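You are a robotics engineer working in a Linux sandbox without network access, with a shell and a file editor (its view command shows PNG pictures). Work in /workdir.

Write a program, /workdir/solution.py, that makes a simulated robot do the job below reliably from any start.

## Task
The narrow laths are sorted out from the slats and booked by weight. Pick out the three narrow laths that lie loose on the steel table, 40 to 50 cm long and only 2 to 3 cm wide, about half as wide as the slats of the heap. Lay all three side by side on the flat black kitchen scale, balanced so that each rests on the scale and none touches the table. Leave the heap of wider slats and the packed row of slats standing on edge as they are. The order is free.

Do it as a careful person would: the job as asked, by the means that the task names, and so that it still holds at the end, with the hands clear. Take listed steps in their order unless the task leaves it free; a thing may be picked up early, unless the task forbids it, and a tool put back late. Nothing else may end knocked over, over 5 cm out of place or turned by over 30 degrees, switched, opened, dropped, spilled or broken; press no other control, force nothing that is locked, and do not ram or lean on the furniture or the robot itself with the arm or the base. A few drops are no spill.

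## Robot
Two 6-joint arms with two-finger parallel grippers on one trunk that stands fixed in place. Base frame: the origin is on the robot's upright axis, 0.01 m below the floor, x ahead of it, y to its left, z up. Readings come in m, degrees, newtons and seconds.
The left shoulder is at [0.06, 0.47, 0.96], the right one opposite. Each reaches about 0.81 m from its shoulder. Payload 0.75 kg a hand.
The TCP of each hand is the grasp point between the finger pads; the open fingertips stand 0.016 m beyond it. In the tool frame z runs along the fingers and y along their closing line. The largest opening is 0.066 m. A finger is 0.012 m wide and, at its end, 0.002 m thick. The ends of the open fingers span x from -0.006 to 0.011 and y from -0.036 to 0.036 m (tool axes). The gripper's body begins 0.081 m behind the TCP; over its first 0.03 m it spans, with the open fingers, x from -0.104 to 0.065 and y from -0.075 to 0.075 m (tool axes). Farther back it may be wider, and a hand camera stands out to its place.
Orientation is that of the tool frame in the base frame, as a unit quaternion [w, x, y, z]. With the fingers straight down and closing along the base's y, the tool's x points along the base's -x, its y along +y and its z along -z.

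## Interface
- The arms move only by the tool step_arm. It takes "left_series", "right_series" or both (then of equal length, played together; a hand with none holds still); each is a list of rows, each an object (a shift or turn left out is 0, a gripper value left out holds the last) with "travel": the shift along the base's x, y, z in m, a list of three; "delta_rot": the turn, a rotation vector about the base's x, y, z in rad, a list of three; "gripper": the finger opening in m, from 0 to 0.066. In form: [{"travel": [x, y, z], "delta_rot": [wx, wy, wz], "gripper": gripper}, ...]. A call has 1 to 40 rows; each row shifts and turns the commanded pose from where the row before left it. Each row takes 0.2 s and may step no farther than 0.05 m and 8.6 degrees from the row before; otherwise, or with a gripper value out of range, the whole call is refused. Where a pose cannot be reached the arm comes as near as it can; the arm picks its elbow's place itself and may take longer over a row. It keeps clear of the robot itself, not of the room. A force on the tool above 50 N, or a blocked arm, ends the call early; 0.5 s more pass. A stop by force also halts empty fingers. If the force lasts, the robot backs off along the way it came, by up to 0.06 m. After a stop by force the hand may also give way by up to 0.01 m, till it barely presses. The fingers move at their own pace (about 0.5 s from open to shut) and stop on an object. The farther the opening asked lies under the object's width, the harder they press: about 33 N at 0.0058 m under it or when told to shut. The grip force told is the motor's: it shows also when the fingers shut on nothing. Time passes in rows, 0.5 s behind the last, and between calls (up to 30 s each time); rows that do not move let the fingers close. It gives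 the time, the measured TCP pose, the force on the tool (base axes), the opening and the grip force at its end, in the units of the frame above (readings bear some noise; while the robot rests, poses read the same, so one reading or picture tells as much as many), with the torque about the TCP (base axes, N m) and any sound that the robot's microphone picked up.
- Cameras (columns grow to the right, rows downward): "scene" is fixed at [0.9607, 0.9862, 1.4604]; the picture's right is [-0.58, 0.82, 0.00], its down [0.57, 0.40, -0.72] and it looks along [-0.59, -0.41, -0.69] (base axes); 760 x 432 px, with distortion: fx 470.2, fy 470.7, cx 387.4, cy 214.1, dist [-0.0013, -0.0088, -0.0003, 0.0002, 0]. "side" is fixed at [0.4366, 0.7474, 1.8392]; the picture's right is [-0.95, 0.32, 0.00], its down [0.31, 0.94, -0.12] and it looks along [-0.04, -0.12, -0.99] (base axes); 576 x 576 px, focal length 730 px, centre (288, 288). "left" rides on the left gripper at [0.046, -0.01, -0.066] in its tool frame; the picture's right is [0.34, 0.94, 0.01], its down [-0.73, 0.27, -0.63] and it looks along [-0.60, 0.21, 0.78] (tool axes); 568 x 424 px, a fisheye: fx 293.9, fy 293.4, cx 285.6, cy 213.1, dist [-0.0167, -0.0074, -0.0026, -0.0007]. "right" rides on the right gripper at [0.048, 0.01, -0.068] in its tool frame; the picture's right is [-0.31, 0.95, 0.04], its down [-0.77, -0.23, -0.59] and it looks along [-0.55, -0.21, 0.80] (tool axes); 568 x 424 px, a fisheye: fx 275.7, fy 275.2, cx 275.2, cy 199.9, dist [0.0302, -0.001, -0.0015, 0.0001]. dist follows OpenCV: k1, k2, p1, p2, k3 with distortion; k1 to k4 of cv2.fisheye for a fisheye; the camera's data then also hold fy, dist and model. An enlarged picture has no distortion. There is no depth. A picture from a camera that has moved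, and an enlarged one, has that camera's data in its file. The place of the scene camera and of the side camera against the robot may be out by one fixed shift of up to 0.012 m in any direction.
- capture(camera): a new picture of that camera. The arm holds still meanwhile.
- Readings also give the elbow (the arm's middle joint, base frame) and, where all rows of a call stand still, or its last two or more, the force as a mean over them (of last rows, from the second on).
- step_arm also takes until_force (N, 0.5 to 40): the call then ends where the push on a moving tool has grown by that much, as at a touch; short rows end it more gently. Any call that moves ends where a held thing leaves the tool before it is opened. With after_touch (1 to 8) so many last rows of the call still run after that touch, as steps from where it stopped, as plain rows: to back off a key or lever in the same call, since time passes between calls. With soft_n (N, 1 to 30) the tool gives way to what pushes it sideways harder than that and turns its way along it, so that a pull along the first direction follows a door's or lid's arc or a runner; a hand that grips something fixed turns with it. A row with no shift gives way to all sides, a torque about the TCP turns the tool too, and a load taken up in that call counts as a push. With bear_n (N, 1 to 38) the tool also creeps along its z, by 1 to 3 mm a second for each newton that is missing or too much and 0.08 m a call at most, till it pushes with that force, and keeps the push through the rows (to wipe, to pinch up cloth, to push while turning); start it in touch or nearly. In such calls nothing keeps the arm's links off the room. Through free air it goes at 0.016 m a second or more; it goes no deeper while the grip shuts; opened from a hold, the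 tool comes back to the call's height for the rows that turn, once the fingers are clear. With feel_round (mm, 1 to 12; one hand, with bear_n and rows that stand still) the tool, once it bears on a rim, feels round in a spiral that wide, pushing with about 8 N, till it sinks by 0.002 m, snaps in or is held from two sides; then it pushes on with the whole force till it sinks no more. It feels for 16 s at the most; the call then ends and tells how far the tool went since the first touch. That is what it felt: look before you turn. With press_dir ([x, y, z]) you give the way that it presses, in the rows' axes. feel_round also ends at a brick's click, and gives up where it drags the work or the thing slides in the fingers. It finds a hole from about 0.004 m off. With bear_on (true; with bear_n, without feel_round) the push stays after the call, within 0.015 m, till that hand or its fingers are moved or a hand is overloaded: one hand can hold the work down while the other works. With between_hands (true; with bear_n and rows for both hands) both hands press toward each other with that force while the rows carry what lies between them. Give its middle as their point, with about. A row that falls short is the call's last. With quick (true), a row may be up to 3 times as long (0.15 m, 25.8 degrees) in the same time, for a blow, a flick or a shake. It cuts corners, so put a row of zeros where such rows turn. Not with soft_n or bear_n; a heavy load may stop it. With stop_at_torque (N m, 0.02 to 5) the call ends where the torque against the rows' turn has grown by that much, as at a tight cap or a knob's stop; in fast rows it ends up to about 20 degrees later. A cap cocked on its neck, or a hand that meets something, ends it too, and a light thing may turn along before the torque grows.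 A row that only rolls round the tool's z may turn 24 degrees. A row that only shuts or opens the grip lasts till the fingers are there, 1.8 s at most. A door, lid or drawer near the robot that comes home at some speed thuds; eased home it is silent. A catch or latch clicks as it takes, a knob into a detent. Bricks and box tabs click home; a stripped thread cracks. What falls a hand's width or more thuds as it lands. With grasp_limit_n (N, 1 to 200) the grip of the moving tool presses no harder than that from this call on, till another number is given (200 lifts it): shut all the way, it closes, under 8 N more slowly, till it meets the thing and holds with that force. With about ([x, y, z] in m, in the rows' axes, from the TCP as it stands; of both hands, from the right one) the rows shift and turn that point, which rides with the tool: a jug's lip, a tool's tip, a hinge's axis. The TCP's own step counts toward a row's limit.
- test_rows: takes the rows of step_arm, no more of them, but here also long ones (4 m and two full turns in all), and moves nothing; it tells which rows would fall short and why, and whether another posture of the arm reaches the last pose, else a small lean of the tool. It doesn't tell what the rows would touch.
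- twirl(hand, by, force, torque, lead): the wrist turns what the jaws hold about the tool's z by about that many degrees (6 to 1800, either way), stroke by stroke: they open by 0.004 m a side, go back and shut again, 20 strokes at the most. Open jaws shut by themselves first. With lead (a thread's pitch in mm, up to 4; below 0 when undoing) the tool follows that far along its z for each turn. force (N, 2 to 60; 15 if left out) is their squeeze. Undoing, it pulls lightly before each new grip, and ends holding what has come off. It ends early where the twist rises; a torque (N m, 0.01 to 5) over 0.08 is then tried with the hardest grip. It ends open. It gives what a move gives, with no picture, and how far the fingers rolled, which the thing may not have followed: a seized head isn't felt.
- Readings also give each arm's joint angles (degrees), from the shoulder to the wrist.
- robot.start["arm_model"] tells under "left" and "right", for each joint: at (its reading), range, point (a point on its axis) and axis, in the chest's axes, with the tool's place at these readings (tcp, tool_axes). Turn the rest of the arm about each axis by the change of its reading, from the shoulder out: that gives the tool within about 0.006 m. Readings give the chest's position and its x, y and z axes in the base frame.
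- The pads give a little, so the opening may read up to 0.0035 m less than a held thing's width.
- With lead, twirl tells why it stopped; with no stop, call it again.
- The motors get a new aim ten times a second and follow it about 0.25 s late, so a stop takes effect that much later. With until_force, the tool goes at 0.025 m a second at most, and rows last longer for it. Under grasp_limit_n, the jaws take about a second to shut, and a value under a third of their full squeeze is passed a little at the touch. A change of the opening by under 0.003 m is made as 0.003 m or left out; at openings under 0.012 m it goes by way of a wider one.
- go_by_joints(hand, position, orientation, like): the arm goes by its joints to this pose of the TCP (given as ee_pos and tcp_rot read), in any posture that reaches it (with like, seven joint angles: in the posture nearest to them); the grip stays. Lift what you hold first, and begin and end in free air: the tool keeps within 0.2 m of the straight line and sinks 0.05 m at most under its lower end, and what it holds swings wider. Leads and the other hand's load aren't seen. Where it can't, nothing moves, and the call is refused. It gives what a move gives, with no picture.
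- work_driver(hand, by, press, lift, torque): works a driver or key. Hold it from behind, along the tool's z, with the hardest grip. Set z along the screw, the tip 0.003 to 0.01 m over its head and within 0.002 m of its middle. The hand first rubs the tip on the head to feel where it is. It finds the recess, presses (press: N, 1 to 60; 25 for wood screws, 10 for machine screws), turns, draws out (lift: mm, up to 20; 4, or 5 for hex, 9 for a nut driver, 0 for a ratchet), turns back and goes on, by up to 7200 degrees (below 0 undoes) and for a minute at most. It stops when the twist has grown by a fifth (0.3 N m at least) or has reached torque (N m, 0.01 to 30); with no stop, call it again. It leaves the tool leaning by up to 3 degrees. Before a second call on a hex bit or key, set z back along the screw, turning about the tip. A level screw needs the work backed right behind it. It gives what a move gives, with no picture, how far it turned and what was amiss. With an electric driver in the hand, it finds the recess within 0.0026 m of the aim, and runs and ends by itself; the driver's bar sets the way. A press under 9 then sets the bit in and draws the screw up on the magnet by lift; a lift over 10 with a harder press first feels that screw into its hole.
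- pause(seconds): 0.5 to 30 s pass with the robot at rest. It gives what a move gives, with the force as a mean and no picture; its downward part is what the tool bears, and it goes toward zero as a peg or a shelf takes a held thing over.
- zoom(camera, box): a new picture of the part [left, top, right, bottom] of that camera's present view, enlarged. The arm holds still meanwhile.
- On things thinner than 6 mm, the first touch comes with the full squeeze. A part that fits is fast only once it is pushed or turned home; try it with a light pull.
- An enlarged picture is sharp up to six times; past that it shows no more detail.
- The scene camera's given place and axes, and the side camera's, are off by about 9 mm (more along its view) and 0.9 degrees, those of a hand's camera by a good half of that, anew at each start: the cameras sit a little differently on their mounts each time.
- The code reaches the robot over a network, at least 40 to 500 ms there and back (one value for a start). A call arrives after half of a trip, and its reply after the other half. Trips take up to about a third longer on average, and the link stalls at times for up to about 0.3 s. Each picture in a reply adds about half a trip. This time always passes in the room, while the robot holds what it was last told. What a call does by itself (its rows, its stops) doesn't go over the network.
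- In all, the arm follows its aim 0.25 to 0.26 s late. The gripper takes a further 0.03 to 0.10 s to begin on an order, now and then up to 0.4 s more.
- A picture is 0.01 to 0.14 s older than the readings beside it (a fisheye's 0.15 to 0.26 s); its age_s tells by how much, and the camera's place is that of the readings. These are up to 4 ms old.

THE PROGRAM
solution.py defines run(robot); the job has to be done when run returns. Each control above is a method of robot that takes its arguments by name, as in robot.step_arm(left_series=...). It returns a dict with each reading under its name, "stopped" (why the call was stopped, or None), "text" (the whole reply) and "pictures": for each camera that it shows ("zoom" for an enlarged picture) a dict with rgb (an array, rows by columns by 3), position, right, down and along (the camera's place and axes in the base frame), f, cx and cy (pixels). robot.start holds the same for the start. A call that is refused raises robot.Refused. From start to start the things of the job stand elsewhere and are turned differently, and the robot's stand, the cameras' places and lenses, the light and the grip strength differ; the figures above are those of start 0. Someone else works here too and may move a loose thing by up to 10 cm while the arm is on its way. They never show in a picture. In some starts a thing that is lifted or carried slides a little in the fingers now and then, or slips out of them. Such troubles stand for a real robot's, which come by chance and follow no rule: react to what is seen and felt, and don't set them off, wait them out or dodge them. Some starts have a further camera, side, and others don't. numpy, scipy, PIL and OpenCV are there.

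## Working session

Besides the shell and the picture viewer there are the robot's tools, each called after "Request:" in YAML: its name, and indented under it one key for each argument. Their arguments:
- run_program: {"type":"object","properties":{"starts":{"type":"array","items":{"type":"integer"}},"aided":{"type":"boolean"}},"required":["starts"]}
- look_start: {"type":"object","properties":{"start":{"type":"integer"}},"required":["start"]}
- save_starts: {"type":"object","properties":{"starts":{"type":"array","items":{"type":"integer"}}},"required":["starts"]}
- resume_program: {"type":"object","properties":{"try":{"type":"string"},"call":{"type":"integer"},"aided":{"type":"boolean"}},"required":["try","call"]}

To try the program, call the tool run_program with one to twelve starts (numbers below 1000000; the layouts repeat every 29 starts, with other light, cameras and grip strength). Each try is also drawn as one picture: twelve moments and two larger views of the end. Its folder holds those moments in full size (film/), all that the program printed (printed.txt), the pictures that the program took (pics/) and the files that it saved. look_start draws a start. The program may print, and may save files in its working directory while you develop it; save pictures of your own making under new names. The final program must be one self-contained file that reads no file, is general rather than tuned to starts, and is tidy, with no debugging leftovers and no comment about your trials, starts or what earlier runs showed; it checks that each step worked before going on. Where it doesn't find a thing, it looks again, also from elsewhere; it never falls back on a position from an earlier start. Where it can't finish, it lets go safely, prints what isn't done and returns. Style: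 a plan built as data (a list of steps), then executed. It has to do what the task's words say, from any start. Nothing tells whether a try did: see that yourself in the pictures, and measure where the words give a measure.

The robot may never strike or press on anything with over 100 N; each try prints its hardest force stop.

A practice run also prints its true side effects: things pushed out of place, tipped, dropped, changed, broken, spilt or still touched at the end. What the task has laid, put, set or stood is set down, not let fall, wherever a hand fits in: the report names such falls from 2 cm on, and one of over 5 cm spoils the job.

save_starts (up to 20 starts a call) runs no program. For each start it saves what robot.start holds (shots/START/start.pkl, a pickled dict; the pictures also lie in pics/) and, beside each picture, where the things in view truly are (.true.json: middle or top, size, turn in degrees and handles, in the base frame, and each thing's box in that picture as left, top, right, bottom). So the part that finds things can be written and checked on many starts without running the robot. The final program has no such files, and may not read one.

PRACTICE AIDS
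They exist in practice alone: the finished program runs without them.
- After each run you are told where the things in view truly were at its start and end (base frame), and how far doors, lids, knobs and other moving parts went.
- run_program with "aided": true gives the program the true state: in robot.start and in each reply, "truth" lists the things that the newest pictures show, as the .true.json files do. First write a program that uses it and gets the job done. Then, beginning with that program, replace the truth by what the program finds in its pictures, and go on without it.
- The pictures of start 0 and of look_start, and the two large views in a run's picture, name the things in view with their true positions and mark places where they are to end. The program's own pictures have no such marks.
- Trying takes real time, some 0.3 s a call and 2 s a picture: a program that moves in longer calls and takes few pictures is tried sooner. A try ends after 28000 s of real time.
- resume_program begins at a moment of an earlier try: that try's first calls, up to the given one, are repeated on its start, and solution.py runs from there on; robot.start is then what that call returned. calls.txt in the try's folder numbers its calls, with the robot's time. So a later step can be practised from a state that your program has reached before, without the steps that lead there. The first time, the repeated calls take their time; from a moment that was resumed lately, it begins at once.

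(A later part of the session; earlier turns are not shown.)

```bash
cd /workdir/dev; ls; wc -l p*.py debug.py; cat p0_head.py p1_view.py p2_fit.py
```

```text
bak
base.py
build.py
cache
common.py
debug.py
e1.py
e2.py
e3.py
e4.py
e5.py
e6.py
e7.py
e8.py
e9.py
ed.py
err.pkl
fing.py
fing2.py
lib.py
m_hand.png
m_scene0.png
m_scene1.png
m_scene2.png
m_side.png
mv.py
p0_head.py
p1_view.py
p2_fit.py
p3_find.py
p4_kin.py
p5_plan.py
p6_job.py
replay.py
t1.py
t10.py
t11.py
t12.py
t13.py
t14.py
t15.py
t16.py
t17.py
t2.py
t20.py
t21.py
t22.py
t23.py
t24.py
t25.py
t26.py
t27.py
t28.py
t29.py
t3.py
t4.py
t5.py
t6.py
t7.py
t8.py
t9.py
tplan.py
tr.sh
tsurvey.py
v.png
   91 p0_head.py
  127 p1_view.py
  351 p2_fit.py
  315 p3_find.py
  147 p4_kin.py
  188 p5_plan.py
  422 p6_job.py
   90 debug.py
 1731 total
"""Lay the three narrow laths side by side on the kitchen scale."""
import itertools
from collections import namedtuple

import cv2
import numpy as np
from scipy.linalg import block_diag
from scipy.spatial.transform import Rotation

DEG = np.pi / 180
HANDS = ("left", "right")
UP = np.array([0.0, 0.0, 1.0])
FINGERS_DOWN = np.diag([-1.0, 1.0, -1.0])
BALL = np.array([np.array(p) / np.linalg.norm(p) for p in itertools.product((-1, 0, 1), repeat=3) if any(p)])

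# The robot. Finger corners are in tool axes, with y counted from the inner face of the tip.
SHOULDER = {"left": np.array([0.06, 0.47, 0.96]), "right": np.array([0.06, -0.47, 0.96])}
UPPER_ARM, FOREARM, HAND_LENGTH = 0.306, 0.3, 0.2
EASY_REACH, FULL_REACH = 0.55, 0.572  # From the shoulder to the wrist.
WIDE_OPEN = 0.066
TIP_NEAR, TIP_FAR, TIP_BACK = (0.011, 0.0, 0.016), (0.001, 0.0, 0.016), (0.011, 0.0016, 0.016)
ROOT_NEAR, ROOT_FAR, ROOT_BACK = (0.0231, 0.0047, -0.0388), (-0.0215, 0.0055, -0.053), (0.0226, 0.0225, -0.0378)
FINGER_BLADE = (TIP_NEAR, TIP_FAR, TIP_BACK, ROOT_NEAR, ROOT_FAR, ROOT_BACK)
FINGER_KNUCKLE = (ROOT_NEAR, ROOT_FAR, ROOT_BACK, (0.029, 0.025, -0.043), (0.030, 0.027, -0.054),
                  (0.030, 0.006, -0.053), (0.023, 0.026, -0.075), (0.023, 0.005, -0.075), (-0.02, 0.005, -0.075))

# First guesses only: all sizes and heights are measured from the pictures.
BENCH_HEIGHT = 0.78
SCALE_SIZE = (0.22, 0.17, 0.018)
LATH_SIZE = (0.45, 0.026, 0.020)
LATH_SMALLEST, LATH_LARGEST = (0.36, 0.013, 0.011), (0.55, 0.036, 0.035)
LATH_COUNT = 3
LATH_GAP = 0.015  # Just room for a finger between neighbours on the scale.


# ---------------------------------------------------------------- geometry

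def turn(rotvec):
    return Rotation.from_rotvec(rotvec).as_matrix()


def rotvec_of(matrix):
    return Rotation.from_matrix(matrix).as_rotvec()


def attitude(yaw, pitch=0.0, roll=0.0):
    """Axes of a long thing: x along it, a positive pitch lowers its far end."""
    return Rotation.from_euler("ZYX", [yaw, pitch, roll]).as_matrix()


def tool_axes(yaw, pitch=0.0, roll=0.0):
    """Fingers down and closing across `yaw`; pitch points them ahead, roll to the left."""
    angles = np.stack(np.broadcast_arrays(yaw, roll, -pitch), axis=-1)
    return Rotation.from_euler("ZXY", angles).as_matrix() @ FINGERS_DOWN


def half_turn(angle):
    """The angle of an undirected line, within +-90 degrees."""
    return (angle + np.pi / 2) % np.pi - np.pi / 2


def tool_pose(reading, hand):
    w, x, y, z = reading[hand + "_tcp_rot"]
    return np.array(reading[hand + "_ee_pos"]), Rotation.from_quat([x, y, z, w]).as_matrix()


def sample(image, pixels, outside=0.0):
    """Bilinear lookup at an array of (column, row) pairs."""
    grid = pixels.reshape(len(pixels), -1, 2).astype(np.float32)
    values = cv2.remap(image, grid, None, cv2.INTER_LINEAR, borderValue=(outside,) * 4)
    return values.reshape(pixels.shape[:-1] + image.shape[2:])


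def line_samples(a, b, count):
    """Points spread over the segment from a to b, and its direction at each."""
    a, b = np.asarray(a, float), np.asarray(b, float)
    points = a + ((np.arange(count) + 0.5) / count)[:, None] * (b - a)
    return points, np.tile((b - a) / np.linalg.norm(b - a), (count, 1))


class Estimate:
    """Numbers to be fitted, with a Gaussian prior round `mean`."""

    def __init__(self, value, sigma):
        self.value = np.array(value, float)
        self.trust(sigma)

    def trust(self, sigma):
        self.mean = self.value.copy()
        self.sigma = np.broadcast_to(np.array(sigma, float), self.value.shape).copy()


# ---------------------------------------------------------------- pictures

class View:
    """A picture with its camera. `error` shifts and turns the camera about `pivot`."""

    def __init__(self, picture, error, pivot=None):
        self.picture, self.error = picture, error
        self.given_place = np.array(picture["position"], float)
        self.given_axes = np.array([picture["right"], picture["down"], picture["along"]], float).T
        self.pivot = self.given_place if pivot is None else pivot
        rgb = cv2.GaussianBlur(np.asarray(picture["rgb"], np.float32), (0, 0), 0.7)
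        red, blue = rgb[..., 0], rgb[..., 2]
        # Warmth tells wood (above 0) from the scale (0) and the steel (below 0).
        self.tones = np.dstack([(red - blue) / (red + blue + 20), np.log(rgb.mean(axis=2) + 10)])
        self.rgb = rgb
        self.usable = np.zeros(red.shape, np.float32)
        self.usable[2:-2, 2:-2] = 1

    def mounted_place(self):
        return self.given_place

    def known_error(self):
        return np.zeros(6)

    def whole_error(self):
        return self.known_error() + self.error.value

    def place(self):
        error = self.whole_error()
        return self.pivot + error[:3] + turn(error[3:]) @ (self.mounted_place() - self.pivot)

    def project(self, points, errors=None):
        """Pixels of base-frame points; with `errors`, one set for each trial error."""
        error = self.known_error() + (self.error.value if errors is None else errors)
        shift = error[:3] if errors is None else error[:, None, :3]
        local = (points - self.pivot - shift) @ turn(error[..., 3:])
        return self.lens((local + self.pivot - self.mounted_place()) @ self.given_axes)

    def lens(self, local):
        x, y, z = local[..., 0], local[..., 1], local[..., 2]
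        picture = self.picture
        if picture.get("model") == "fisheye":
            k = picture["dist"]
            radius = np.hypot(x, y) + 1e-9
            angle = np.minimum(np.arctan2(radius, z), 1.4)
            a2 = angle * angle
            gain = angle * (1 + a2 * (k[0] + a2 * (k[1] + a2 * (k[2] + a2 * k[3])))) / radius
            gain = np.where(angle < 1.4, gain, 3 / radius)
            x, y = x * gain, y * gain
        else:
            depth = np.maximum(z, 1e-3)
            x, y = np.clip(x / depth, -1.5, 1.5), np.clip(y / depth, -1.5, 1.5)
            if picture.get("dist") is not None:
                k1, k2, p1, p2, k3 = picture["dist"]
                r2 = x * x + y * y
                gain = 1 + r2 * (k1 + r2 * (k2 + r2 * k3))
                x, y = (x * gain + 2 * p1 * x * y + p2 * (r2 + 2 * x * x),
                        y * gain + 2 * p2 * x * y + p1 * (r2 + 2 * y * y))
        return np.stack([picture["cx"] + picture["f"] * x,
                         picture["cy"] + picture.get("fy", picture["f"]) * y], axis=-1)

    def blank(self, points, margin=0):
        """Leave out of use whatever the convex hull of the points covers."""
        hull = cv2.convexHull(np.round(self.project(points)).astype(np.int32))
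        cv2.fillConvexPoly(self.usable, hull, 0)
        if margin:
            cv2.polylines(self.usable, [hull], True, 0, 2 * margin)

    def blank_arm(self, reading, hand):
        tcp, axes = tool_pose(reading, hand)
        elbow, wrist = np.array(reading[hand + "_elbow"]), tcp - HAND_LENGTH * axes[:, 2]
        ahead = self.given_axes[:, 2]
        for a, b, radius in ((SHOULDER[hand], elbow, 0.05), (elbow, wrist, 0.06),
                             (wrist, tcp + axes @ (0, 0, -0.09), 0.05),
                             (tcp + axes @ (0, -0.06, -0.09), tcp + axes @ (0, 0.06, -0.09), 0.04),
                             (tcp + axes @ (0.05, 0, -0.08), tcp + axes @ (-0.09, 0, -0.11), 0.035),
                             (tcp + axes @ (0, 0, -0.06), tcp, 0.04)):
            if min((a - self.given_place) @ ahead, (b - self.given_place) @ ahead) > 2 * radius:
                self.blank(np.vstack([a + radius * BALL, b + radius * BALL]))

    def sees(self, points):
        return sample(self.usable, self.project(points)) > 0.99

    def slopes(self, points, gradients):
        """How pixel offsets with these gradients depend on the camera's estimates."""
        lever = points - self.pivot - self.whole_error()[:3]
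        return [(self.error, -np.hstack([gradients, np.cross(lever, gradients)]))]


class HandView(View):
    """A hand camera's picture. The arm's joint offsets explain most of how far the tool
    truly is from its reading; `error` is the rest."""

    def __init__(self, picture, reading, arm):
        tcp, self.read_axes = tool_pose(reading, arm.hand)
        super().__init__(picture, Estimate(np.zeros(6), [0.002] * 3 + [0.6 * DEG] * 3), tcp)
        self.arm, self.reading, self.opening = arm, reading, reading[arm.hand + "_width"]
        self.jacobian = arm.forward(arm.angles(reading))[2]
        rows, columns = np.indices(self.usable.shape)
        self.usable[np.hypot(columns - picture["cx"], rows - picture["cy"]) > 0.47 * self.usable.shape[1]] = 0

    def mounted_place(self):
        return self.given_place + self.read_axes @ self.arm.mount.value

    def known_error(self):
        return self.jacobian @ self.arm.offsets.value

    def tool(self):
        """The true pose of the tool."""
        error = self.whole_error()
        return self.pivot + error[:3], turn(error[3:]) @ self.read_axes

    def slopes(self, points, gradients):
        (_, slope), = super().slopes(points, gradients)
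        return [(self.error, slope), (self.arm.offsets, slope @ self.jacobian)]

    def on_finger(self, points, side):
        tcp, axes = self.tool()
        return tcp + ((np.asarray(points) + (0, self.opening / 2, 0)) * (1, side, 1)) @ axes.T

    def blank_robot(self):
        for side, part in itertools.product((-1, 1), (FINGER_BLADE, FINGER_KNUCKLE)):
            ends = np.array(list(itertools.combinations(part, 2)))
            self.blank(self.on_finger(np.vstack([part, ends.mean(axis=1)]), side), margin=6)
        self.blank_arm(self.reading, HANDS[1 - HANDS.index(self.arm.hand)])


# ---------------------------------------------------------------- models of the things

WOOD_EDGE, WOOD_CREASE, SCALE_EDGE, DISPLAY_EDGE, FINGER_EDGE = range(5)


def woodiness(tones):
    return np.clip(np.maximum(tones[..., 0] / 0.06, (tones[..., 1] - 5.2) / 0.2), 0, 1)


def edge_strength(kinds, inside, outside):
    """How well the tones on the two sides of an edge suit its kind; about 1 for a clear edge."""
    warmer, lighter = inside[..., 0] - outside[..., 0], inside[..., 1] - outside[..., 1]

    def of_kind(kind):
        if kind == FINGER_EDGE:
            return np.clip(-lighter / 0.7, 0, 1.3)
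        if kind in (SCALE_EDGE, DISPLAY_EDGE):
            neutral = np.clip((0.2 - inside[..., 0]) / 0.08, 0, 1)
            if kind == DISPLAY_EDGE:
                return neutral * np.clip(lighter / 0.7, 0, 1.3)
            return neutral * (np.clip(warmer / 0.14, -0.1, 0.7) + np.clip(-lighter / 0.7, 0, 1))
        wooden = woodiness(inside)
        if kind == WOOD_EDGE:
            return wooden * (np.clip(warmer / 0.16, -0.15, 1.3) + np.clip(lighter / 0.7, 0, 0.7))
        return wooden * np.clip(outside[..., 0] / 0.08, 0, 1) * np.clip(np.maximum(lighter, -lighter / 2) / 0.3, 0, 1.3)

    return sum((kinds == kind) * of_kind(kind) for kind in np.unique(kinds))


class Outline:
    """Samples on the edges that a view should show of one thing."""

    def __init__(self, view, thing, points, tangents, away, kinds):
        self.view, self.thing = view, thing
        rays = points - view.place()
        outward = np.cross(tangents, rays)
        outward *= (np.sign(np.sum(outward * away, axis=1)) / np.linalg.norm(outward, axis=1))[:, None]
        self.points, self.tangents, self.outward, self.kinds = points, tangents, outward, kinds
        self.pixel_size = np.linalg.norm(rays, axis=1) / view.picture["f"]

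    def keep(self, chosen):
        for name in ("points", "tangents", "outward", "kinds", "pixel_size"):
            setattr(self, name, getattr(self, name)[chosen])
        return self

    def thin_out(self, spacing=7.0):
        steps = np.linalg.norm(np.diff(self.view.project(self.points), axis=0), axis=1)
        way = np.concatenate([[0], np.cumsum(np.minimum(steps, spacing))])
        return self.keep(np.diff(np.floor(way / spacing + 1e-6), prepend=-1) > 0)

    def search(self, reach):
        """Find the pictured edge near each sample, up to `reach` pixels or millimetres off."""
        view = self.view
        pixels = view.project(self.points)
        along = view.project(self.points + 1e-4 * self.tangents) - pixels
        along /= np.linalg.norm(along, axis=1, keepdims=True) + 1e-12
        normals = along[:, ::-1] * (1, -1)
        normals *= np.sign(np.sum(normals * (view.project(self.points + 1e-4 * self.outward) - pixels), axis=1))[:, None]
        self.gradients = np.stack([np.sum(normals * (view.project(self.points + step) - pixels), axis=1) / 1e-4
                                   for step in 1e-4 * np.eye(3)], axis=1)
        reaches = reach * np.clip(0.0007 / self.pixel_size, 1, 2.5)
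        span = int(reaches.max()) + 4
        offsets = np.arange(-span, span + 1.0)
        strips = (pixels[:, None, None] + offsets[None, :, None, None] * normals[:, None, None]
                  + np.array([-2, 0, 2])[None, None, :, None] * along[:, None, None])
        tones, rgb = sample(view.tones, strips).mean(axis=2), sample(view.rgb, strips).mean(axis=2)
        usable = sample(view.usable, strips[:, :, 1]) > 0.99
        strength = edge_strength(self.kinds[:, None], tones[:, :-4], tones[:, 4:]) * usable[:, :-4] * usable[:, 4:]
        offsets = offsets[2:-2]
        change = rgb[:, 3:-1] - rgb[:, 1:-3]
        change = np.hypot(change.mean(axis=2), 1.5 * (change[..., 0] - change[..., 2]))
        peaks = np.zeros(change.shape, bool)
        peaks[:, 1:-1] = (change[:, 1:-1] >= change[:, :-2]) & (change[:, 1:-1] > change[:, 2:])
        distance = np.abs(offsets) / reaches[:, None]
        merit = strength * peaks * (distance <= 1) * (1 - 0.5 * distance)
        best, index = np.clip(np.argmax(merit, axis=1), 1, len(offsets) - 2), np.arange(len(pixels))
        before, at, after = (change[index, best + k] for k in (-1, 0, 1))
        self.offsets = offsets[best] + np.clip((after - before) / (2 * (2 * at - before - after) + 1e-6), -0.5, 0.5)
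        self.strengths = np.where(merit[index, best] > 0.15, np.minimum(strength[index, best], 1), 0)
        self.reaches = reaches
        return self


class Block(Estimate):
    """A box over the table: x, y and height of its underside's middle, yaw, pitch, roll, size."""

    def __init__(self, table, pose, size, sigma):
        super().__init__([*pose, *size], sigma)
        self.table = table

    @property
    def foot(self):
        return self.value[:3] + self.table.value[0] * UP

    @property
    def yaw(self):
        return self.value[3]

    @property
    def axes(self):
        return attitude(*self.value[3:6])

    @property
    def size(self):
        return self.value[6:]

    def set_pose(self, foot, axes):
        self.value[:6] = self.mean[:6] = *(foot - self.table.value[0] * UP), *Rotation.from_matrix(axes).as_euler("ZYX")

    def at(self, local):
        """Base-frame points from coordinates in units of the size (z from 0 to 1)."""
        return self.foot + (np.asarray(local) * self.size) @ self.axes.T

    def distance(self, points):
        """How far points lie outside the footprint, seen from above; below 0 inside."""
        beyond = np.abs((points - self.foot) @ attitude(self.yaw))[..., :2] - self.size[:2] / 2
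        return np.linalg.norm(np.maximum(beyond, 0), axis=-1) + np.minimum(beyond.max(axis=-1), 0)

    def spine(self, count=81):
        """Points along the middle of the underside."""
        return self.at(np.linspace((-0.5, 0, 0), (0.5, 0, 0), count))

    def crossing(self, eye, points, margin):
        """Where the ray from the eye to each point enters the box (1 is the point, inf a miss)."""
        start = (eye - self.at((0, 0, 0.5))) @ self.axes
        rays = (points - eye) @ self.axes + 1e-12
        half = self.size / 2 + np.reshape(margin, (-1, 1))
        a, b = (-half - start) / rays, (half - start) / rays
        enter, leave = np.minimum(a, b).max(axis=1), np.maximum(a, b).min(axis=1)
        return np.where((enter < leave) & (leave > 0), enter, np.inf)

    def slopes(self, view, points, gradients):
        axes, lever = self.axes, points - self.foot
        hinges = np.array([UP, attitude(self.yaw)[:, 1], axes[:, 0]]).T
        own = np.hstack([gradients, np.cross(lever, gradients) @ hinges, (gradients @ axes) * (lever @ axes) / self.size])
        return [(self, own), (self.table, gradients[:, 2:])] + view.slopes(points, gradients)

    def sides(self, eye):
        """For each upright face: its direction, its middle, and whether the eye sees it."""
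        local = (eye - self.foot) @ self.axes / self.size
        for normal in np.array([(0, 1, 0), (0, -1, 0), (1, 0, 0), (-1, 0, 0)]):
            yield np.abs(normal[[1, 0, 2]]), normal / 2, local @ normal > 0.5

    def outline_from(self, view, edges):
        parts = []
        for a, b, away, kind in edges:
            a, b = self.at(a), self.at(b)
            points, tangents = line_samples(a, b, max(3, int(np.linalg.norm(b - a) / 0.003)))
            parts.append((points, tangents, np.tile(self.axes @ away, (len(points), 1)), np.full(len(points), kind)))
        return Outline(view, self, *map(np.concatenate, zip(*parts))).thin_out()


class Lath(Block):
    EDGE_DOUBT = 0.0008
    FIRST_SIGHT = (0.02, 0.02, 0.008, 4 * DEG, 2 * DEG, 1 * DEG, 0.03, 0.005, 0.003)
    AT_REST = (0.02, 0.02, 0.001, 4 * DEG, 0.4 * DEG, 1 * DEG, 0.03, 0.005, 0.004)

    def outline(self, view, things):
        edges = []
        for along, middle, facing in self.sides(view.place()):
            a, b = middle - along * (0.49 if along[0] else 0.35), middle + along * (0.49 if along[0] else 0.35)
            if facing:
                edges += [(a, b, 2 * middle - UP, WOOD_EDGE), (a + UP, b + UP, 2 * middle - UP, WOOD_CREASE)]
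            else:
                edges.append((a + UP, b + UP, 2 * middle + UP, WOOD_EDGE))
        outline = self.outline_from(view, edges)
        crease = outline.kinds == WOOD_CREASE
        face_width = np.abs(outline.outward @ self.axes[:, 2]) * self.size[2] / outline.pixel_size
        clear = view.sees(outline.points) & (~crease | (face_width > 4))
        for other in things:
            if other is not self:
                crossing = other.crossing(view.place(), outline.points, 2 * outline.pixel_size)
                clear &= np.where(crease | isinstance(other, Scale), crossing > 0.97, np.isinf(crossing))
        return outline.keep(clear)


class Scale(Block):
    """Its x runs from the display to the far end. The places below are in units of its size."""
    DISPLAY = (-0.447, -0.335, -0.176, 0.176)
    BUTTON, BUTTON_RADIUS = (-0.39, -0.325, 1.0), 0.01
    PLATE_UNDERSIDE = 0.58
    EDGE_DOUBT = 0.002
    FIRST_SIGHT = (0.03, 0.03, 1e-5, 5 * DEG, 1e-5, 1e-5, 0.004, 0.003, 0.0006)

    @property
    def heading(self):
        """The yaw of its long axis, taken away from the robot."""
        return half_turn(self.yaw)

    def pose_of(self, spot):
        """x, y, height and yaw of a spot given as along, across, height and yaw on the scale."""
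        return np.array([*(self.value[:3] + attitude(self.heading) @ spot[:3]), self.heading + spot[3]])

    def spot_of(self, block):
        return np.array([*((block.value[:3] - self.value[:3]) @ attitude(self.heading)), half_turn(block.yaw - self.yaw)])

    def outline(self, view, things):
        edges = []
        for along, middle, facing in self.sides(view.place()):
            rim = middle + (self.PLATE_UNDERSIDE if facing else 1) * UP
            edges.append((rim - 0.38 * along, rim + 0.38 * along, 2 * middle + (-UP if facing else UP), SCALE_EDGE))
        x0, x1, y0, y1 = self.DISPLAY
        edges += [((x, 0.85 * y0, 1), (x, 0.85 * y1, 1), (s, 0, 0), DISPLAY_EDGE) for x, s in ((x0, -1), (x1, 1))]
        edges += [((x0 + 0.02, y, 1), (x1 - 0.02, y, 1), (0, s, 0), DISPLAY_EDGE) for y, s in ((y0, -1), (y1, 1))]
        outline = self.outline_from(view, edges)
        clear = view.sees(outline.points)
        for other in things:
            if other is not self:
                clear &= np.isinf(other.crossing(view.place(), outline.points, 3 * outline.pixel_size))
        return outline.keep(clear)


class Fingers:
    """The fingers of the hand that took the picture; they tell where its camera sits."""
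    EDGE_DOUBT = 0.0008

    @staticmethod
    def outline(view, things):
        parts = []
        for side in (-1, 1):
            middle = view.on_finger(np.mean(FINGER_BLADE, axis=0), side)
            for a, b in ((TIP_NEAR, TIP_FAR), (TIP_FAR, ROOT_FAR), (TIP_BACK, ROOT_BACK)):
                points, tangents = (part[2:-2] for part in line_samples(*view.on_finger([a, b], side), 20))
                parts.append((points, tangents, points - middle, np.full(len(points), FINGER_EDGE)))
        outline = Outline(view, Fingers, *map(np.concatenate, zip(*parts)))
        return outline.keep(view.sees(outline.points))

    @staticmethod
    def slopes(view, points, gradients):
        return [(view.arm.mount, -gradients @ view.tool()[1])]


# ---------------------------------------------------------------- fitting models to pictures

def outlines_of(views, things, chosen=None):
    found = (thing.outline(view, things) for view in views for thing in (things if chosen is None else chosen))
    return [outline for outline in found if len(outline.points) >= 3]


def slices_of(estimates):
    ends = np.cumsum([len(estimate.value) for estimate in estimates])
    return {estimate: slice(end - len(estimate.value), end) for estimate, end in zip(estimates, ends)}


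def fit(views, things, free, reaches=(6, 4, 3, 2.5), chosen=None, covariance=None):
    """Adjust the free estimates till the things' outlines lie on the pictured edges.
    Gives their covariance afterwards."""
    columns = slices_of(free)
    if covariance is None:
        covariance = np.diag(np.concatenate([estimate.sigma for estimate in free]) ** 2)
    root, unit = np.linalg.cholesky(covariance), np.eye(len(covariance))
    information = unit
    for reach in reaches:
        rows, offsets, weights, limits = [], [], [], []
        for outline in outlines_of(views, things, chosen):
            outline.search(reach)
            block = np.zeros((len(outline.points), len(unit)))
            for estimate, slope in outline.thing.slopes(outline.view, outline.points, outline.gradients):
                if estimate in columns:
                    block[:, columns[estimate]] += slope
            rows.append(block @ root)
            offsets.append(outline.offsets)
            weights.append(outline.strengths / (1.2 ** 2 + (outline.thing.EDGE_DOUBT / outline.pixel_size) ** 2))
            limits.append(0.4 * outline.reaches)
        if not rows:
            break
        rows, offsets, weights, limits = map(np.concatenate, (rows, offsets, weights, limits))
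        pull = np.linalg.solve(root, np.concatenate([estimate.mean - estimate.value for estimate in free]))
        step = np.zeros(len(unit))
        for widening in (3, 1.5, 1, 1):
            robust = weights / (1 + ((offsets - rows @ step) / (widening * limits)) ** 2) ** 2
            information = (rows.T * robust) @ rows + unit
            step = np.linalg.solve(information, rows.T @ (robust * offsets) + pull)
        for estimate in free:
            estimate.value += (root @ step)[columns[estimate]]
    return root @ np.linalg.solve(information, root.T)


def support(views, things, chosen=None):
    """The share of the chosen things' visible outline that the pictures confirm, and its sample count."""
    hits = [(outline.search(2.5).strengths > 0.35)[np.isin(outline.kinds, (WOOD_EDGE, SCALE_EDGE, FINGER_EDGE))]
            for outline in outlines_of(views, things, chosen)]
    hits = np.concatenate(hits) if hits else np.zeros(0)
    return (hits.mean() if len(hits) else 0.0), len(hits)


def best_trial(score, start, sigma, count=2500):
    """Random search, narrowing round the best trials; `score` rates many trials at a given coarseness."""
    rng = np.random.default_rng(0)
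    best = np.array([start])
    for spread, number, coarseness in ((1.0, count, 1.0), (0.3, count // 2, 0.8), (0.12, 500, 0.5), (0.05, 300, 0.35)):
        trials = best[rng.integers(len(best), size=number)] + spread * sigma * rng.standard_normal((number, len(sigma)))
        trials = np.vstack([best, trials])
        merit = score(trials, coarseness) - 0.004 * np.sum(((trials - start) / sigma) ** 2, axis=1)
        best = trials[np.argsort(-merit)[:max(5, number // 80)]]
    return best[0]


def contrast_probe(outlines, limit=50):
    """A few samples of each outline: points, outward steps, kinds."""
    parts = []
    for outline in outlines:
        some = np.flatnonzero(np.isin(outline.kinds, (WOOD_EDGE, SCALE_EDGE, FINGER_EDGE)))
        some = some[np.unique(np.linspace(0, len(some) - 1, limit).astype(int))] if len(some) else some
        depth = np.array([0.008, 0, 0.014, 0, 0.003])[outline.kinds[some]]
        parts.append((outline.points[some], outline.outward[some] * depth[:, None], outline.kinds[some]))
    return tuple(map(np.concatenate, zip(*parts)))


def contrast(view, kinds, inner, outer):
    """Mean edge strength for each trial; samples out of sight count as doubtful."""
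    usable = sample(view.usable, inner) * sample(view.usable, outer)
    strength = np.minimum(edge_strength(kinds, sample(view.tones, inner), sample(view.tones, outer)), 1.2)
    return np.mean(usable * strength + 0.3 * (1 - usable), axis=1)


def register(view, things, sigma):
    """Search widely for the camera's error that lays the known things on the picture."""
    outlines = outlines_of([view], things)
    if not outlines:
        return
    points, steps, kinds = contrast_probe(outlines)

    def score(errors, coarseness):
        return contrast(view, kinds, view.project(points - coarseness * steps, errors),
                        view.project(points + coarseness * steps, errors))

    error, share = view.error.value.copy(), support([view], things)[0]
    if len(points) and share < 0.8:
        view.error.value = best_trial(score, view.error.mean, np.array(sigma))
        fit([view], things, [view.error], covariance=np.diag(np.square(sigma)))
        if support([view], things)[0] < share + 0.1:
            view.error.value = error


def find_mount(views):
    """Measure where a hand's camera sits, from the outline of its own fingers."""
    mount = views[0].arm.mount
    probes = [contrast_probe([Fingers.outline(view, [])], 96) for view in views]

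    def score(shifts, coarseness):
        total = 0
        for view, (points, steps, kinds) in zip(views, probes):
            moved = points - ((shifts - mount.value) @ view.tool()[1].T)[:, None]
            total += contrast(view, kinds, view.project(moved - coarseness * steps), view.project(moved + coarseness * steps))
        return total / len(views)

    mount.value = best_trial(score, mount.mean, mount.sigma, 1000)
    fit(views, [Fingers], [mount], (3, 2, 1.5))
```

```bash
cd /workdir/dev; cat p3_find.py
```

```text
# ---------------------------------------------------------------- finding things

class TopView:
    """A picture spread out over a level square: rows run along the base's x, columns along its y."""

    def __init__(self, view, centre, half, cell):
        steps = np.arange(-round(half / cell), round(half / cell) + 1) * cell
        self.points = centre + np.stack(np.meshgrid(steps, steps, 0, indexing="ij"), axis=-1)[:, :, 0]
        self.pixels, self.cell = view.project(self.points), cell
        self.tones, self.usable = sample(view.tones, self.pixels), sample(view.usable, self.pixels)

    def shifted(self, image, distance, axis):
        """For each cell, the value so far ahead of it."""
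        return np.roll(image, -round(distance / self.cell), axis)

    def averaged(self, image, length, width):
        return cv2.blur(image, (round(width / self.cell) | 1, round(length / self.cell) | 1), borderType=cv2.BORDER_CONSTANT)

    def peaks(self, images, rate, yaw_step, extent, count):
        """The places and yaws that rate best; `rate` looks for things lying along the rows' direction."""
        size, yaws, ratings = self.usable.shape, np.arange(-90, 90, yaw_step), []
        for yaw in yaws:
            matrix = cv2.getRotationMatrix2D((size[0] // 2,) * 2, -float(yaw), 1)
            rating = np.mean([rate(cv2.warpAffine(image, matrix, size)) for image in images], axis=0, dtype=np.float32)
            ratings.append(cv2.warpAffine(rating, matrix, size, flags=cv2.WARP_INVERSE_MAP | cv2.INTER_LINEAR))
        yaws, ratings = yaws[np.argmax(ratings, axis=0)] * DEG, np.max(ratings, axis=0)
        for _ in range(count):
            cell = np.unravel_index(np.argmax(ratings), size)
            yield ratings[cell], self.points[cell], yaws[cell]
            local = (self.points - self.points[cell]) @ attitude(yaws[cell])
            ratings[np.all(np.abs(local[..., :2]) < extent, axis=2)] = -1


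def find_scale(views, table, near, half, cover):
    """The best guess at the scale, with its merit: a colourless slab on bluish steel.
    `cover` is the chance that wood hides a part of it."""
    tops = [TopView(view, np.array([*near[:2], table.value[0] + SCALE_SIZE[2]]), half, 0.006) for view in views]
    top = tops[0]

    def rate(image):
        tones, usable, sides = image[..., :2], image[..., 2], []
        for axis, sign in itertools.product((0, 1), (-1, 1)):
            inside, outside = (top.shifted(image, sign * step, axis) for step in (-0.012, 0.018))
            seen = inside[..., 2] * outside[..., 2]
            edge = seen * np.minimum(edge_strength(SCALE_EDGE, inside, outside), 1) * np.clip(0.6 - outside[..., 0] / 0.1, 0.3, 1)
            edge = top.averaged(edge + 0.15 * (1 - seen), *np.roll([0, 0.8 * SCALE_SIZE[1 - axis]], axis))
            sides.append(top.shifted(edge, sign * SCALE_SIZE[axis] / 2, axis))
        coloured = usable * np.clip((np.abs(tones[..., 0]) - 0.05) / 0.08, 0, 1) + 0.5 * (1 - usable)
        return np.mean(sides, axis=0) - 0.5 * top.averaged(coloured, 0.8 * SCALE_SIZE[0], 0.8 * SCALE_SIZE[1])

    images = [np.dstack([one.tones, one.usable * (1 - cover * (one.tones[..., 0] > 0.1))]) for one in tops]
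    (merit, point, yaw), = top.peaks(images, rate, 6, 0.1, 1)
    return merit, Scale(table, [*point[:2], 0, yaw, 0, 0], SCALE_SIZE, Scale.FIRST_SIGHT)


def wood_strips(view, table, things):
    """Stretches of narrow wood in one view that no known lath explains, each with its merit."""
    top = TopView(view, things[0].foot + 0.012 * UP, 0.48, 0.004)
    wood = woodiness(top.tones) * top.usable
    for lath in things[1:]:
        wood *= np.isinf(lath.crossing(view.place(), top.points.reshape(-1, 3), 0.003)).reshape(wood.shape)

    def rate(image):
        core, flank = image[..., 0], image[..., 0] + 0.5 * (1 - image[..., 1])
        flanks = [np.maximum(top.shifted(flank, step, 1), top.shifted(flank, -step, 1)) for step in (0.02, 0.028)]
        return top.averaged(np.maximum(core - np.minimum(*flanks), 0), 0.22, 0.012)

    return [(merit, Lath(table, [*point[:2], 0.002, yaw, 0, 0], (0.22, *LATH_SIZE[1:]), Lath.FIRST_SIGHT))
            for merit, point, yaw in top.peaks([np.dstack([wood, top.usable])], rate, 3, (0.3, 0.022), 4) if merit > 0.35]


def wood_seen(view, points, things):
    """For each point: 1 where the view shows wood, -1 where it shows something else, 0 where it is hidden."""
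    clear = view.sees(points)
    for thing in things:
        clear &= thing.crossing(view.place(), points, 0.002) > (1 if isinstance(thing, Scale) else 10)
    return clear * np.sign(woodiness(sample(view.tones, view.project(points))) - 0.4)


def evidence_along(views, things, lath, absence):
    """Marks along a lath's line, and the running sum of the evidence for it. A missing edge counts by `absence`."""
    line = Lath(lath.table, lath.value[:6], (1.0, *lath.size[1:]), 1)
    marks, others = np.arange(-0.5, 0.501, 0.004), [thing for thing in things if thing is not lath]
    top = line.at((marks[:-1, None] + 0.002) * (1, 0, 0) + UP)
    gain = sum(0.3 * np.minimum(wood_seen(view, top, others), 0) for view in views)
    for outline in outlines_of(views, others, [line]):
        outline.keep(outline.kinds == WOOD_EDGE)
        if len(outline.points):
            shown = np.clip(outline.search(2.5).strengths - 0.25, -absence, 0.35)
            gain += np.histogram((outline.points - lath.foot) @ lath.axes[:, 0], marks, weights=shown)[0]
    return marks, np.concatenate([[0], np.cumsum(gain)])


def find_ends(views, things, lath):
    """The middle and the length of the stretch of a lath's line where its long edges show."""
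    marks, total = evidence_along(views, things, lath, 0.25)
    length, middle = marks - marks[:, None], (marks + marks[:, None]) / 2
    merit = total - total[:, None] - 3 * np.abs(middle) - 3 * length
    best = np.argmax(np.where(length >= 0.2, merit, -np.inf))
    return middle.flat[best], length.flat[best]


def find_slide(views, things, lath):
    """How far a known lath has clearly slid along its own line."""
    marks, total = evidence_along(views, things, lath, 0.05)
    slides = np.arange(-0.12, 0.121, 0.004)
    near, far = (np.interp(slides + end * lath.size[0], marks, total) for end in (-0.5, 0.5))
    return slides[np.argmax(far - near - 25 * np.abs(slides))]


def resting_pose(lath, things):
    """The height and pitch at which a lath comes to rest on the table and on what lies under it."""
    spine = lath.spine()
    along, height = np.linspace(-0.5, 0.5, len(spine)) * lath.size[0], np.zeros(len(spine))
    for thing in things:
        tops = (spine - thing.foot) @ attitude(thing.yaw)[:, 0] * -np.tan(thing.value[4]) + thing.value[2] + thing.size[2]
        over = thing.distance(spine) < lath.size[1] / 2 - 0.006
        if isinstance(thing, Lath):
            over &= (thing is not lath) & (spine[:, 2] - lath.table.value[0] > tops - thing.size[2])
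        height = np.where(over, np.maximum(height, tops), height)
    near, far = along < 0, along > 0
    slope = (height[far] - height[near, None]) / (along[far] - along[near, None])
    middle = height[far] - slope * along[far]
    return middle.max(), -np.arctan(slope.flat[np.argmax(middle)])


def grow_lath(views, things, lath):
    """Fit a whole lath to a strip of wood; tells whether it is a narrow lath that lies loose."""
    for _ in range(2):
        fit(views, things + [lath], [lath], (8, 5, 3), [lath])
        middle, lath.value[6] = find_ends(views, things, lath)
        lath.value[:3] += middle * lath.axes[:, 0]
        lath.mean[[0, 1, 3, 6]] = lath.value[[0, 1, 3, 6]]
        lath.mean[[2, 4]] = resting_pose(lath, things)
    lath.sigma = np.array(Lath.AT_REST)
    fit(views, things + [lath], [lath], (5, 4, 3), [lath])
    flanks = np.vstack([lath.spine(21) + side * (lath.size[1] / 2 + 0.012) * lath.axes[:, 1] for side in (-1, 1)])
    beside = np.concatenate([wood_seen(view, flanks, things + [lath]) for view in views])
    return (support(views, things + [lath], [lath])[0] > 0.6 and np.sum(beside < 0) > 0.5 * np.sum(beside > 0)
            and np.all((lath.size > LATH_SMALLEST) & (lath.size < LATH_LARGEST)))


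# ---------------------------------------------------------------- what is known of the bench

class Bench:
    """The table, the scale, the laths and the cameras' errors, with their joint covariance."""
    NUDGED = (0.004, 0.004, 0, 1.5 * DEG, 0, 0, 0, 0, 0)
    MOVED = (0.03, 0.03, 0, 8 * DEG, 0, 0, 0, 0, 0)
    STRETCHED = (0.005, 0.005, 0, 0, 0, 0, 0.008, 0, 0)
    CARRIED = (0.006, 0.006, 0.006, 2 * DEG, 2 * DEG, 1.5 * DEG, 0, 0, 0)
    LAID = (0.006, 0.006, 0.001, 2 * DEG, 0.4 * DEG, 1 * DEG)

    def __init__(self, rough_scale):
        self.estimates, self.covariance = [], np.zeros((0, 0))
        self.table = self.add(Estimate([BENCH_HEIGHT], 0.012))
        self.scale, self.laths = None, []
        if rough_scale is not None:
            self.scale = self.add(Scale(self.table, rough_scale.value[:6], SCALE_SIZE, Scale.FIRST_SIGHT))

    @property
    def things(self):
        return [self.scale, *self.laths]

    def add(self, estimate):
        self.estimates.append(estimate)
        self.covariance = block_diag(self.covariance, np.diag(estimate.sigma ** 2))
        return estimate

    def forget(self, lath):
        own = slices_of(self.estimates)[lath]
        self.covariance = np.delete(np.delete(self.covariance, own, axis=0), own, axis=1)
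        self.estimates.remove(lath)
        self.laths.remove(lath)

    def loosen(self, estimate, sigma):
        """Allow for a change of this size in an estimate."""
        own = slices_of(self.estimates)[estimate]
        self.covariance[own, own] += np.diag(np.broadcast_to(sigma, estimate.value.shape) ** 2)

    def reset(self, block, sigma):
        """Start a thing's pose afresh, with this doubt."""
        pose = np.arange(6) + slices_of(self.estimates)[block].start
        self.covariance[pose], self.covariance[:, pose] = 0, 0
        self.covariance[pose, pose] = np.square(sigma)

    def adjust(self, views, reaches=(7, 5, 3, 2.5), chosen=None, keep=False):
        """Fit everything to the views; with `keep`, the result is the prior of the next fit."""
        passing = [view.error for view in views if view.error not in self.estimates]
        prior = block_diag(self.covariance, *(np.diag(error.sigma ** 2) for error in passing))
        covariance = fit(views, self.things, self.estimates + passing, reaches, chosen, prior)
        if keep:
            count = len(self.covariance)
            self.covariance = (covariance + covariance.T)[:count, :count] / 2 + 1e-12 * np.eye(count)
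            for estimate in self.estimates:
                estimate.mean = estimate.value.copy()

    def locate_scale(self, views):
        """Search each view for the bare scale, wherever it stands."""
        merit, seen = max((find_scale([view], self.table, (0.55, 0), 1.0, 0) for view in views), key=lambda found: found[0])
        if merit > 0.4:
            self.scale = self.add(seen)

    def sight_scale(self, views):
        """A second model of the scale, at the likeliest place near the first."""
        _, seen = find_scale(views, self.table, self.scale.foot, 0.27, 1)
        seen.value[3] = self.scale.yaw + half_turn(seen.yaw - self.scale.yaw)
        seen.value[6:] = self.scale.size
        seen.trust([*Scale.FIRST_SIGHT[:6], 1e-5, 1e-5, 1e-5])
        return seen

    def follow_scale(self, views):
        """Move the scale's model if the views show it clearly better elsewhere."""
        share = support(views, self.things, [self.scale])[0]
        if share < 0.85:
            seen = self.sight_scale(views)
            fit(views, [seen, *self.laths], [seen], (16, 12, 8, 5, 3), [seen])
            better, count = support(views, [seen, *self.laths], [seen])
            if better > max(share + 0.15, 0.5) and count > 20:
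                self.scale.set_pose(seen.foot, seen.axes)
                self.loosen(self.scale, self.MOVED)

    def locate_laths(self, views):
        if len(self.laths) == LATH_COUNT:
            return
        strips = [strip for view in views for strip in wood_strips(view, self.table, self.things)]
        for _, lath in sorted(strips, key=lambda strip: -strip[0]):
            if len(self.laths) < LATH_COUNT and not self.explains(lath):
                if grow_lath(views, self.things, lath) and not self.explains(lath):
                    self.laths.append(self.add(lath))
                    self.adjust(views, (5, 3))

    def measure_lengths(self, views):
        for lath in self.laths:
            middle, length = find_ends(views, self.things, lath)
            if abs(length - lath.size[0]) > 0.015 and LATH_SMALLEST[0] < length < LATH_LARGEST[0]:
                lath.set_pose(lath.foot + middle * lath.axes[:, 0], lath.axes)
                lath.value[6] = lath.mean[6] = length
                self.loosen(lath, self.STRETCHED)

    def explains(self, lath):
        return any(np.mean(other.distance(lath.spine()) < 0.004) > 0.5 for other in self.laths)

    def confirmed(self, views, lath):
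        """Whether the views agree with where a lath is thought to be, or don't show it at all."""
        shares, counts = np.transpose([support([view], self.things, [lath]) for view in views])
        if counts.sum() < 25:
            return True
        shown = shares @ counts > 0.55 * counts.sum() or np.any((shares > 0.8) & (counts > 25))
        return shown and abs(find_slide(views, self.things, lath)) < 0.02

    def update(self, views, search=False):
        """Take in new views. Laths that have gone are forgotten, and looked for anew with `search`."""
        self.adjust(views)
        self.follow_scale(views)
        for lath in [lath for lath in self.laths if not self.confirmed(views, lath)]:
            self.forget(lath)
            self.adjust(views)
        if search:
            self.locate_laths(views)
            self.measure_lengths(views)
        self.adjust(views, (3, 2.5), keep=True)

    def find_display(self, views):
        """Turn the scale's model round if its display shows better at the other end."""
        shown = []
        for yaw in (self.scale.yaw, self.scale.yaw + np.pi):
            twin = Scale(self.table, [*self.scale.value[:3], yaw, 0, 0], self.scale.size, 1)
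            shown.append(sum(outline.search(4).strengths[outline.kinds == DISPLAY_EDGE].sum()
                             for outline in outlines_of(views, [twin])))
        if shown[1] > 1.5 * shown[0]:
            self.scale.value[3] += np.pi
            self.scale.mean[3] += np.pi


class Ground:
    """Where the table is bare, where slats lie on it and where its near edge runs."""
    HALF, CELL = 0.48, 0.004

    def __init__(self, views, things):
        self.origin = things[0].foot
        votes, steel, wood = 0, False, False
        for view in views:
            top = TopView(view, self.origin, self.HALF, self.CELL)
            seen, warmth, lightness = top.usable > 0.99, top.tones[..., 0], top.tones[..., 1]
            for thing in things:
                seen &= np.isinf(thing.crossing(view.place(), top.points.reshape(-1, 3), 0.006)).reshape(seen.shape)
            bare = seen & (warmth < -0.02) & (lightness > 4)
            votes, steel, wood = votes + bare - 0.5 * seen, steel | bare, wood | seen & (warmth > 0.12)
        near = np.abs((top.points - self.origin) @ things[0].axes[:, 1]) < 0.25
        self.inward, self.edge = self.near_edge(top.points[near] - self.origin, votes[near], things[0].heading)
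        slats = (wood & ~steel & (self.inside(top.points) > 0.015)).astype(np.uint8)
        slats = cv2.morphologyEx(slats, cv2.MORPH_OPEN, cv2.getStructuringElement(cv2.MORPH_ELLIPSE, (7, 7)))
        self.room_map = cv2.distanceTransform(1 - slats, cv2.DIST_L2, 5) * self.CELL

    @staticmethod
    def near_edge(points, votes, heading):
        """The line before the scale that best parts steel from the rest: its inward normal and offset."""
        marks, found = np.arange(0, 0.45, 0.004), []
        for yaw in heading + np.arange(-40, 41, 2) * DEG:
            inward = attitude(yaw)[:, 0]
            total = np.cumsum(np.histogram(np.maximum(-points @ inward, 0), marks, weights=votes)[0])
            found.append((total.max(), inward, -marks[1 + np.argmax(total)]))
        return max(found, key=lambda edge: edge[0])[1:]

    def inside(self, points):
        """How far points lie in from the table's edge."""
        return (points - self.origin) @ self.inward - self.edge

    def room(self, points):
        """How far points lie from the nearest slat."""
        cells = np.round(((points - self.origin)[..., :2] + self.HALF) / self.CELL).astype(int)
        cells = np.clip(cells, 0, len(self.room_map) - 1)
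        return self.room_map[cells[..., 0], cells[..., 1]]
```

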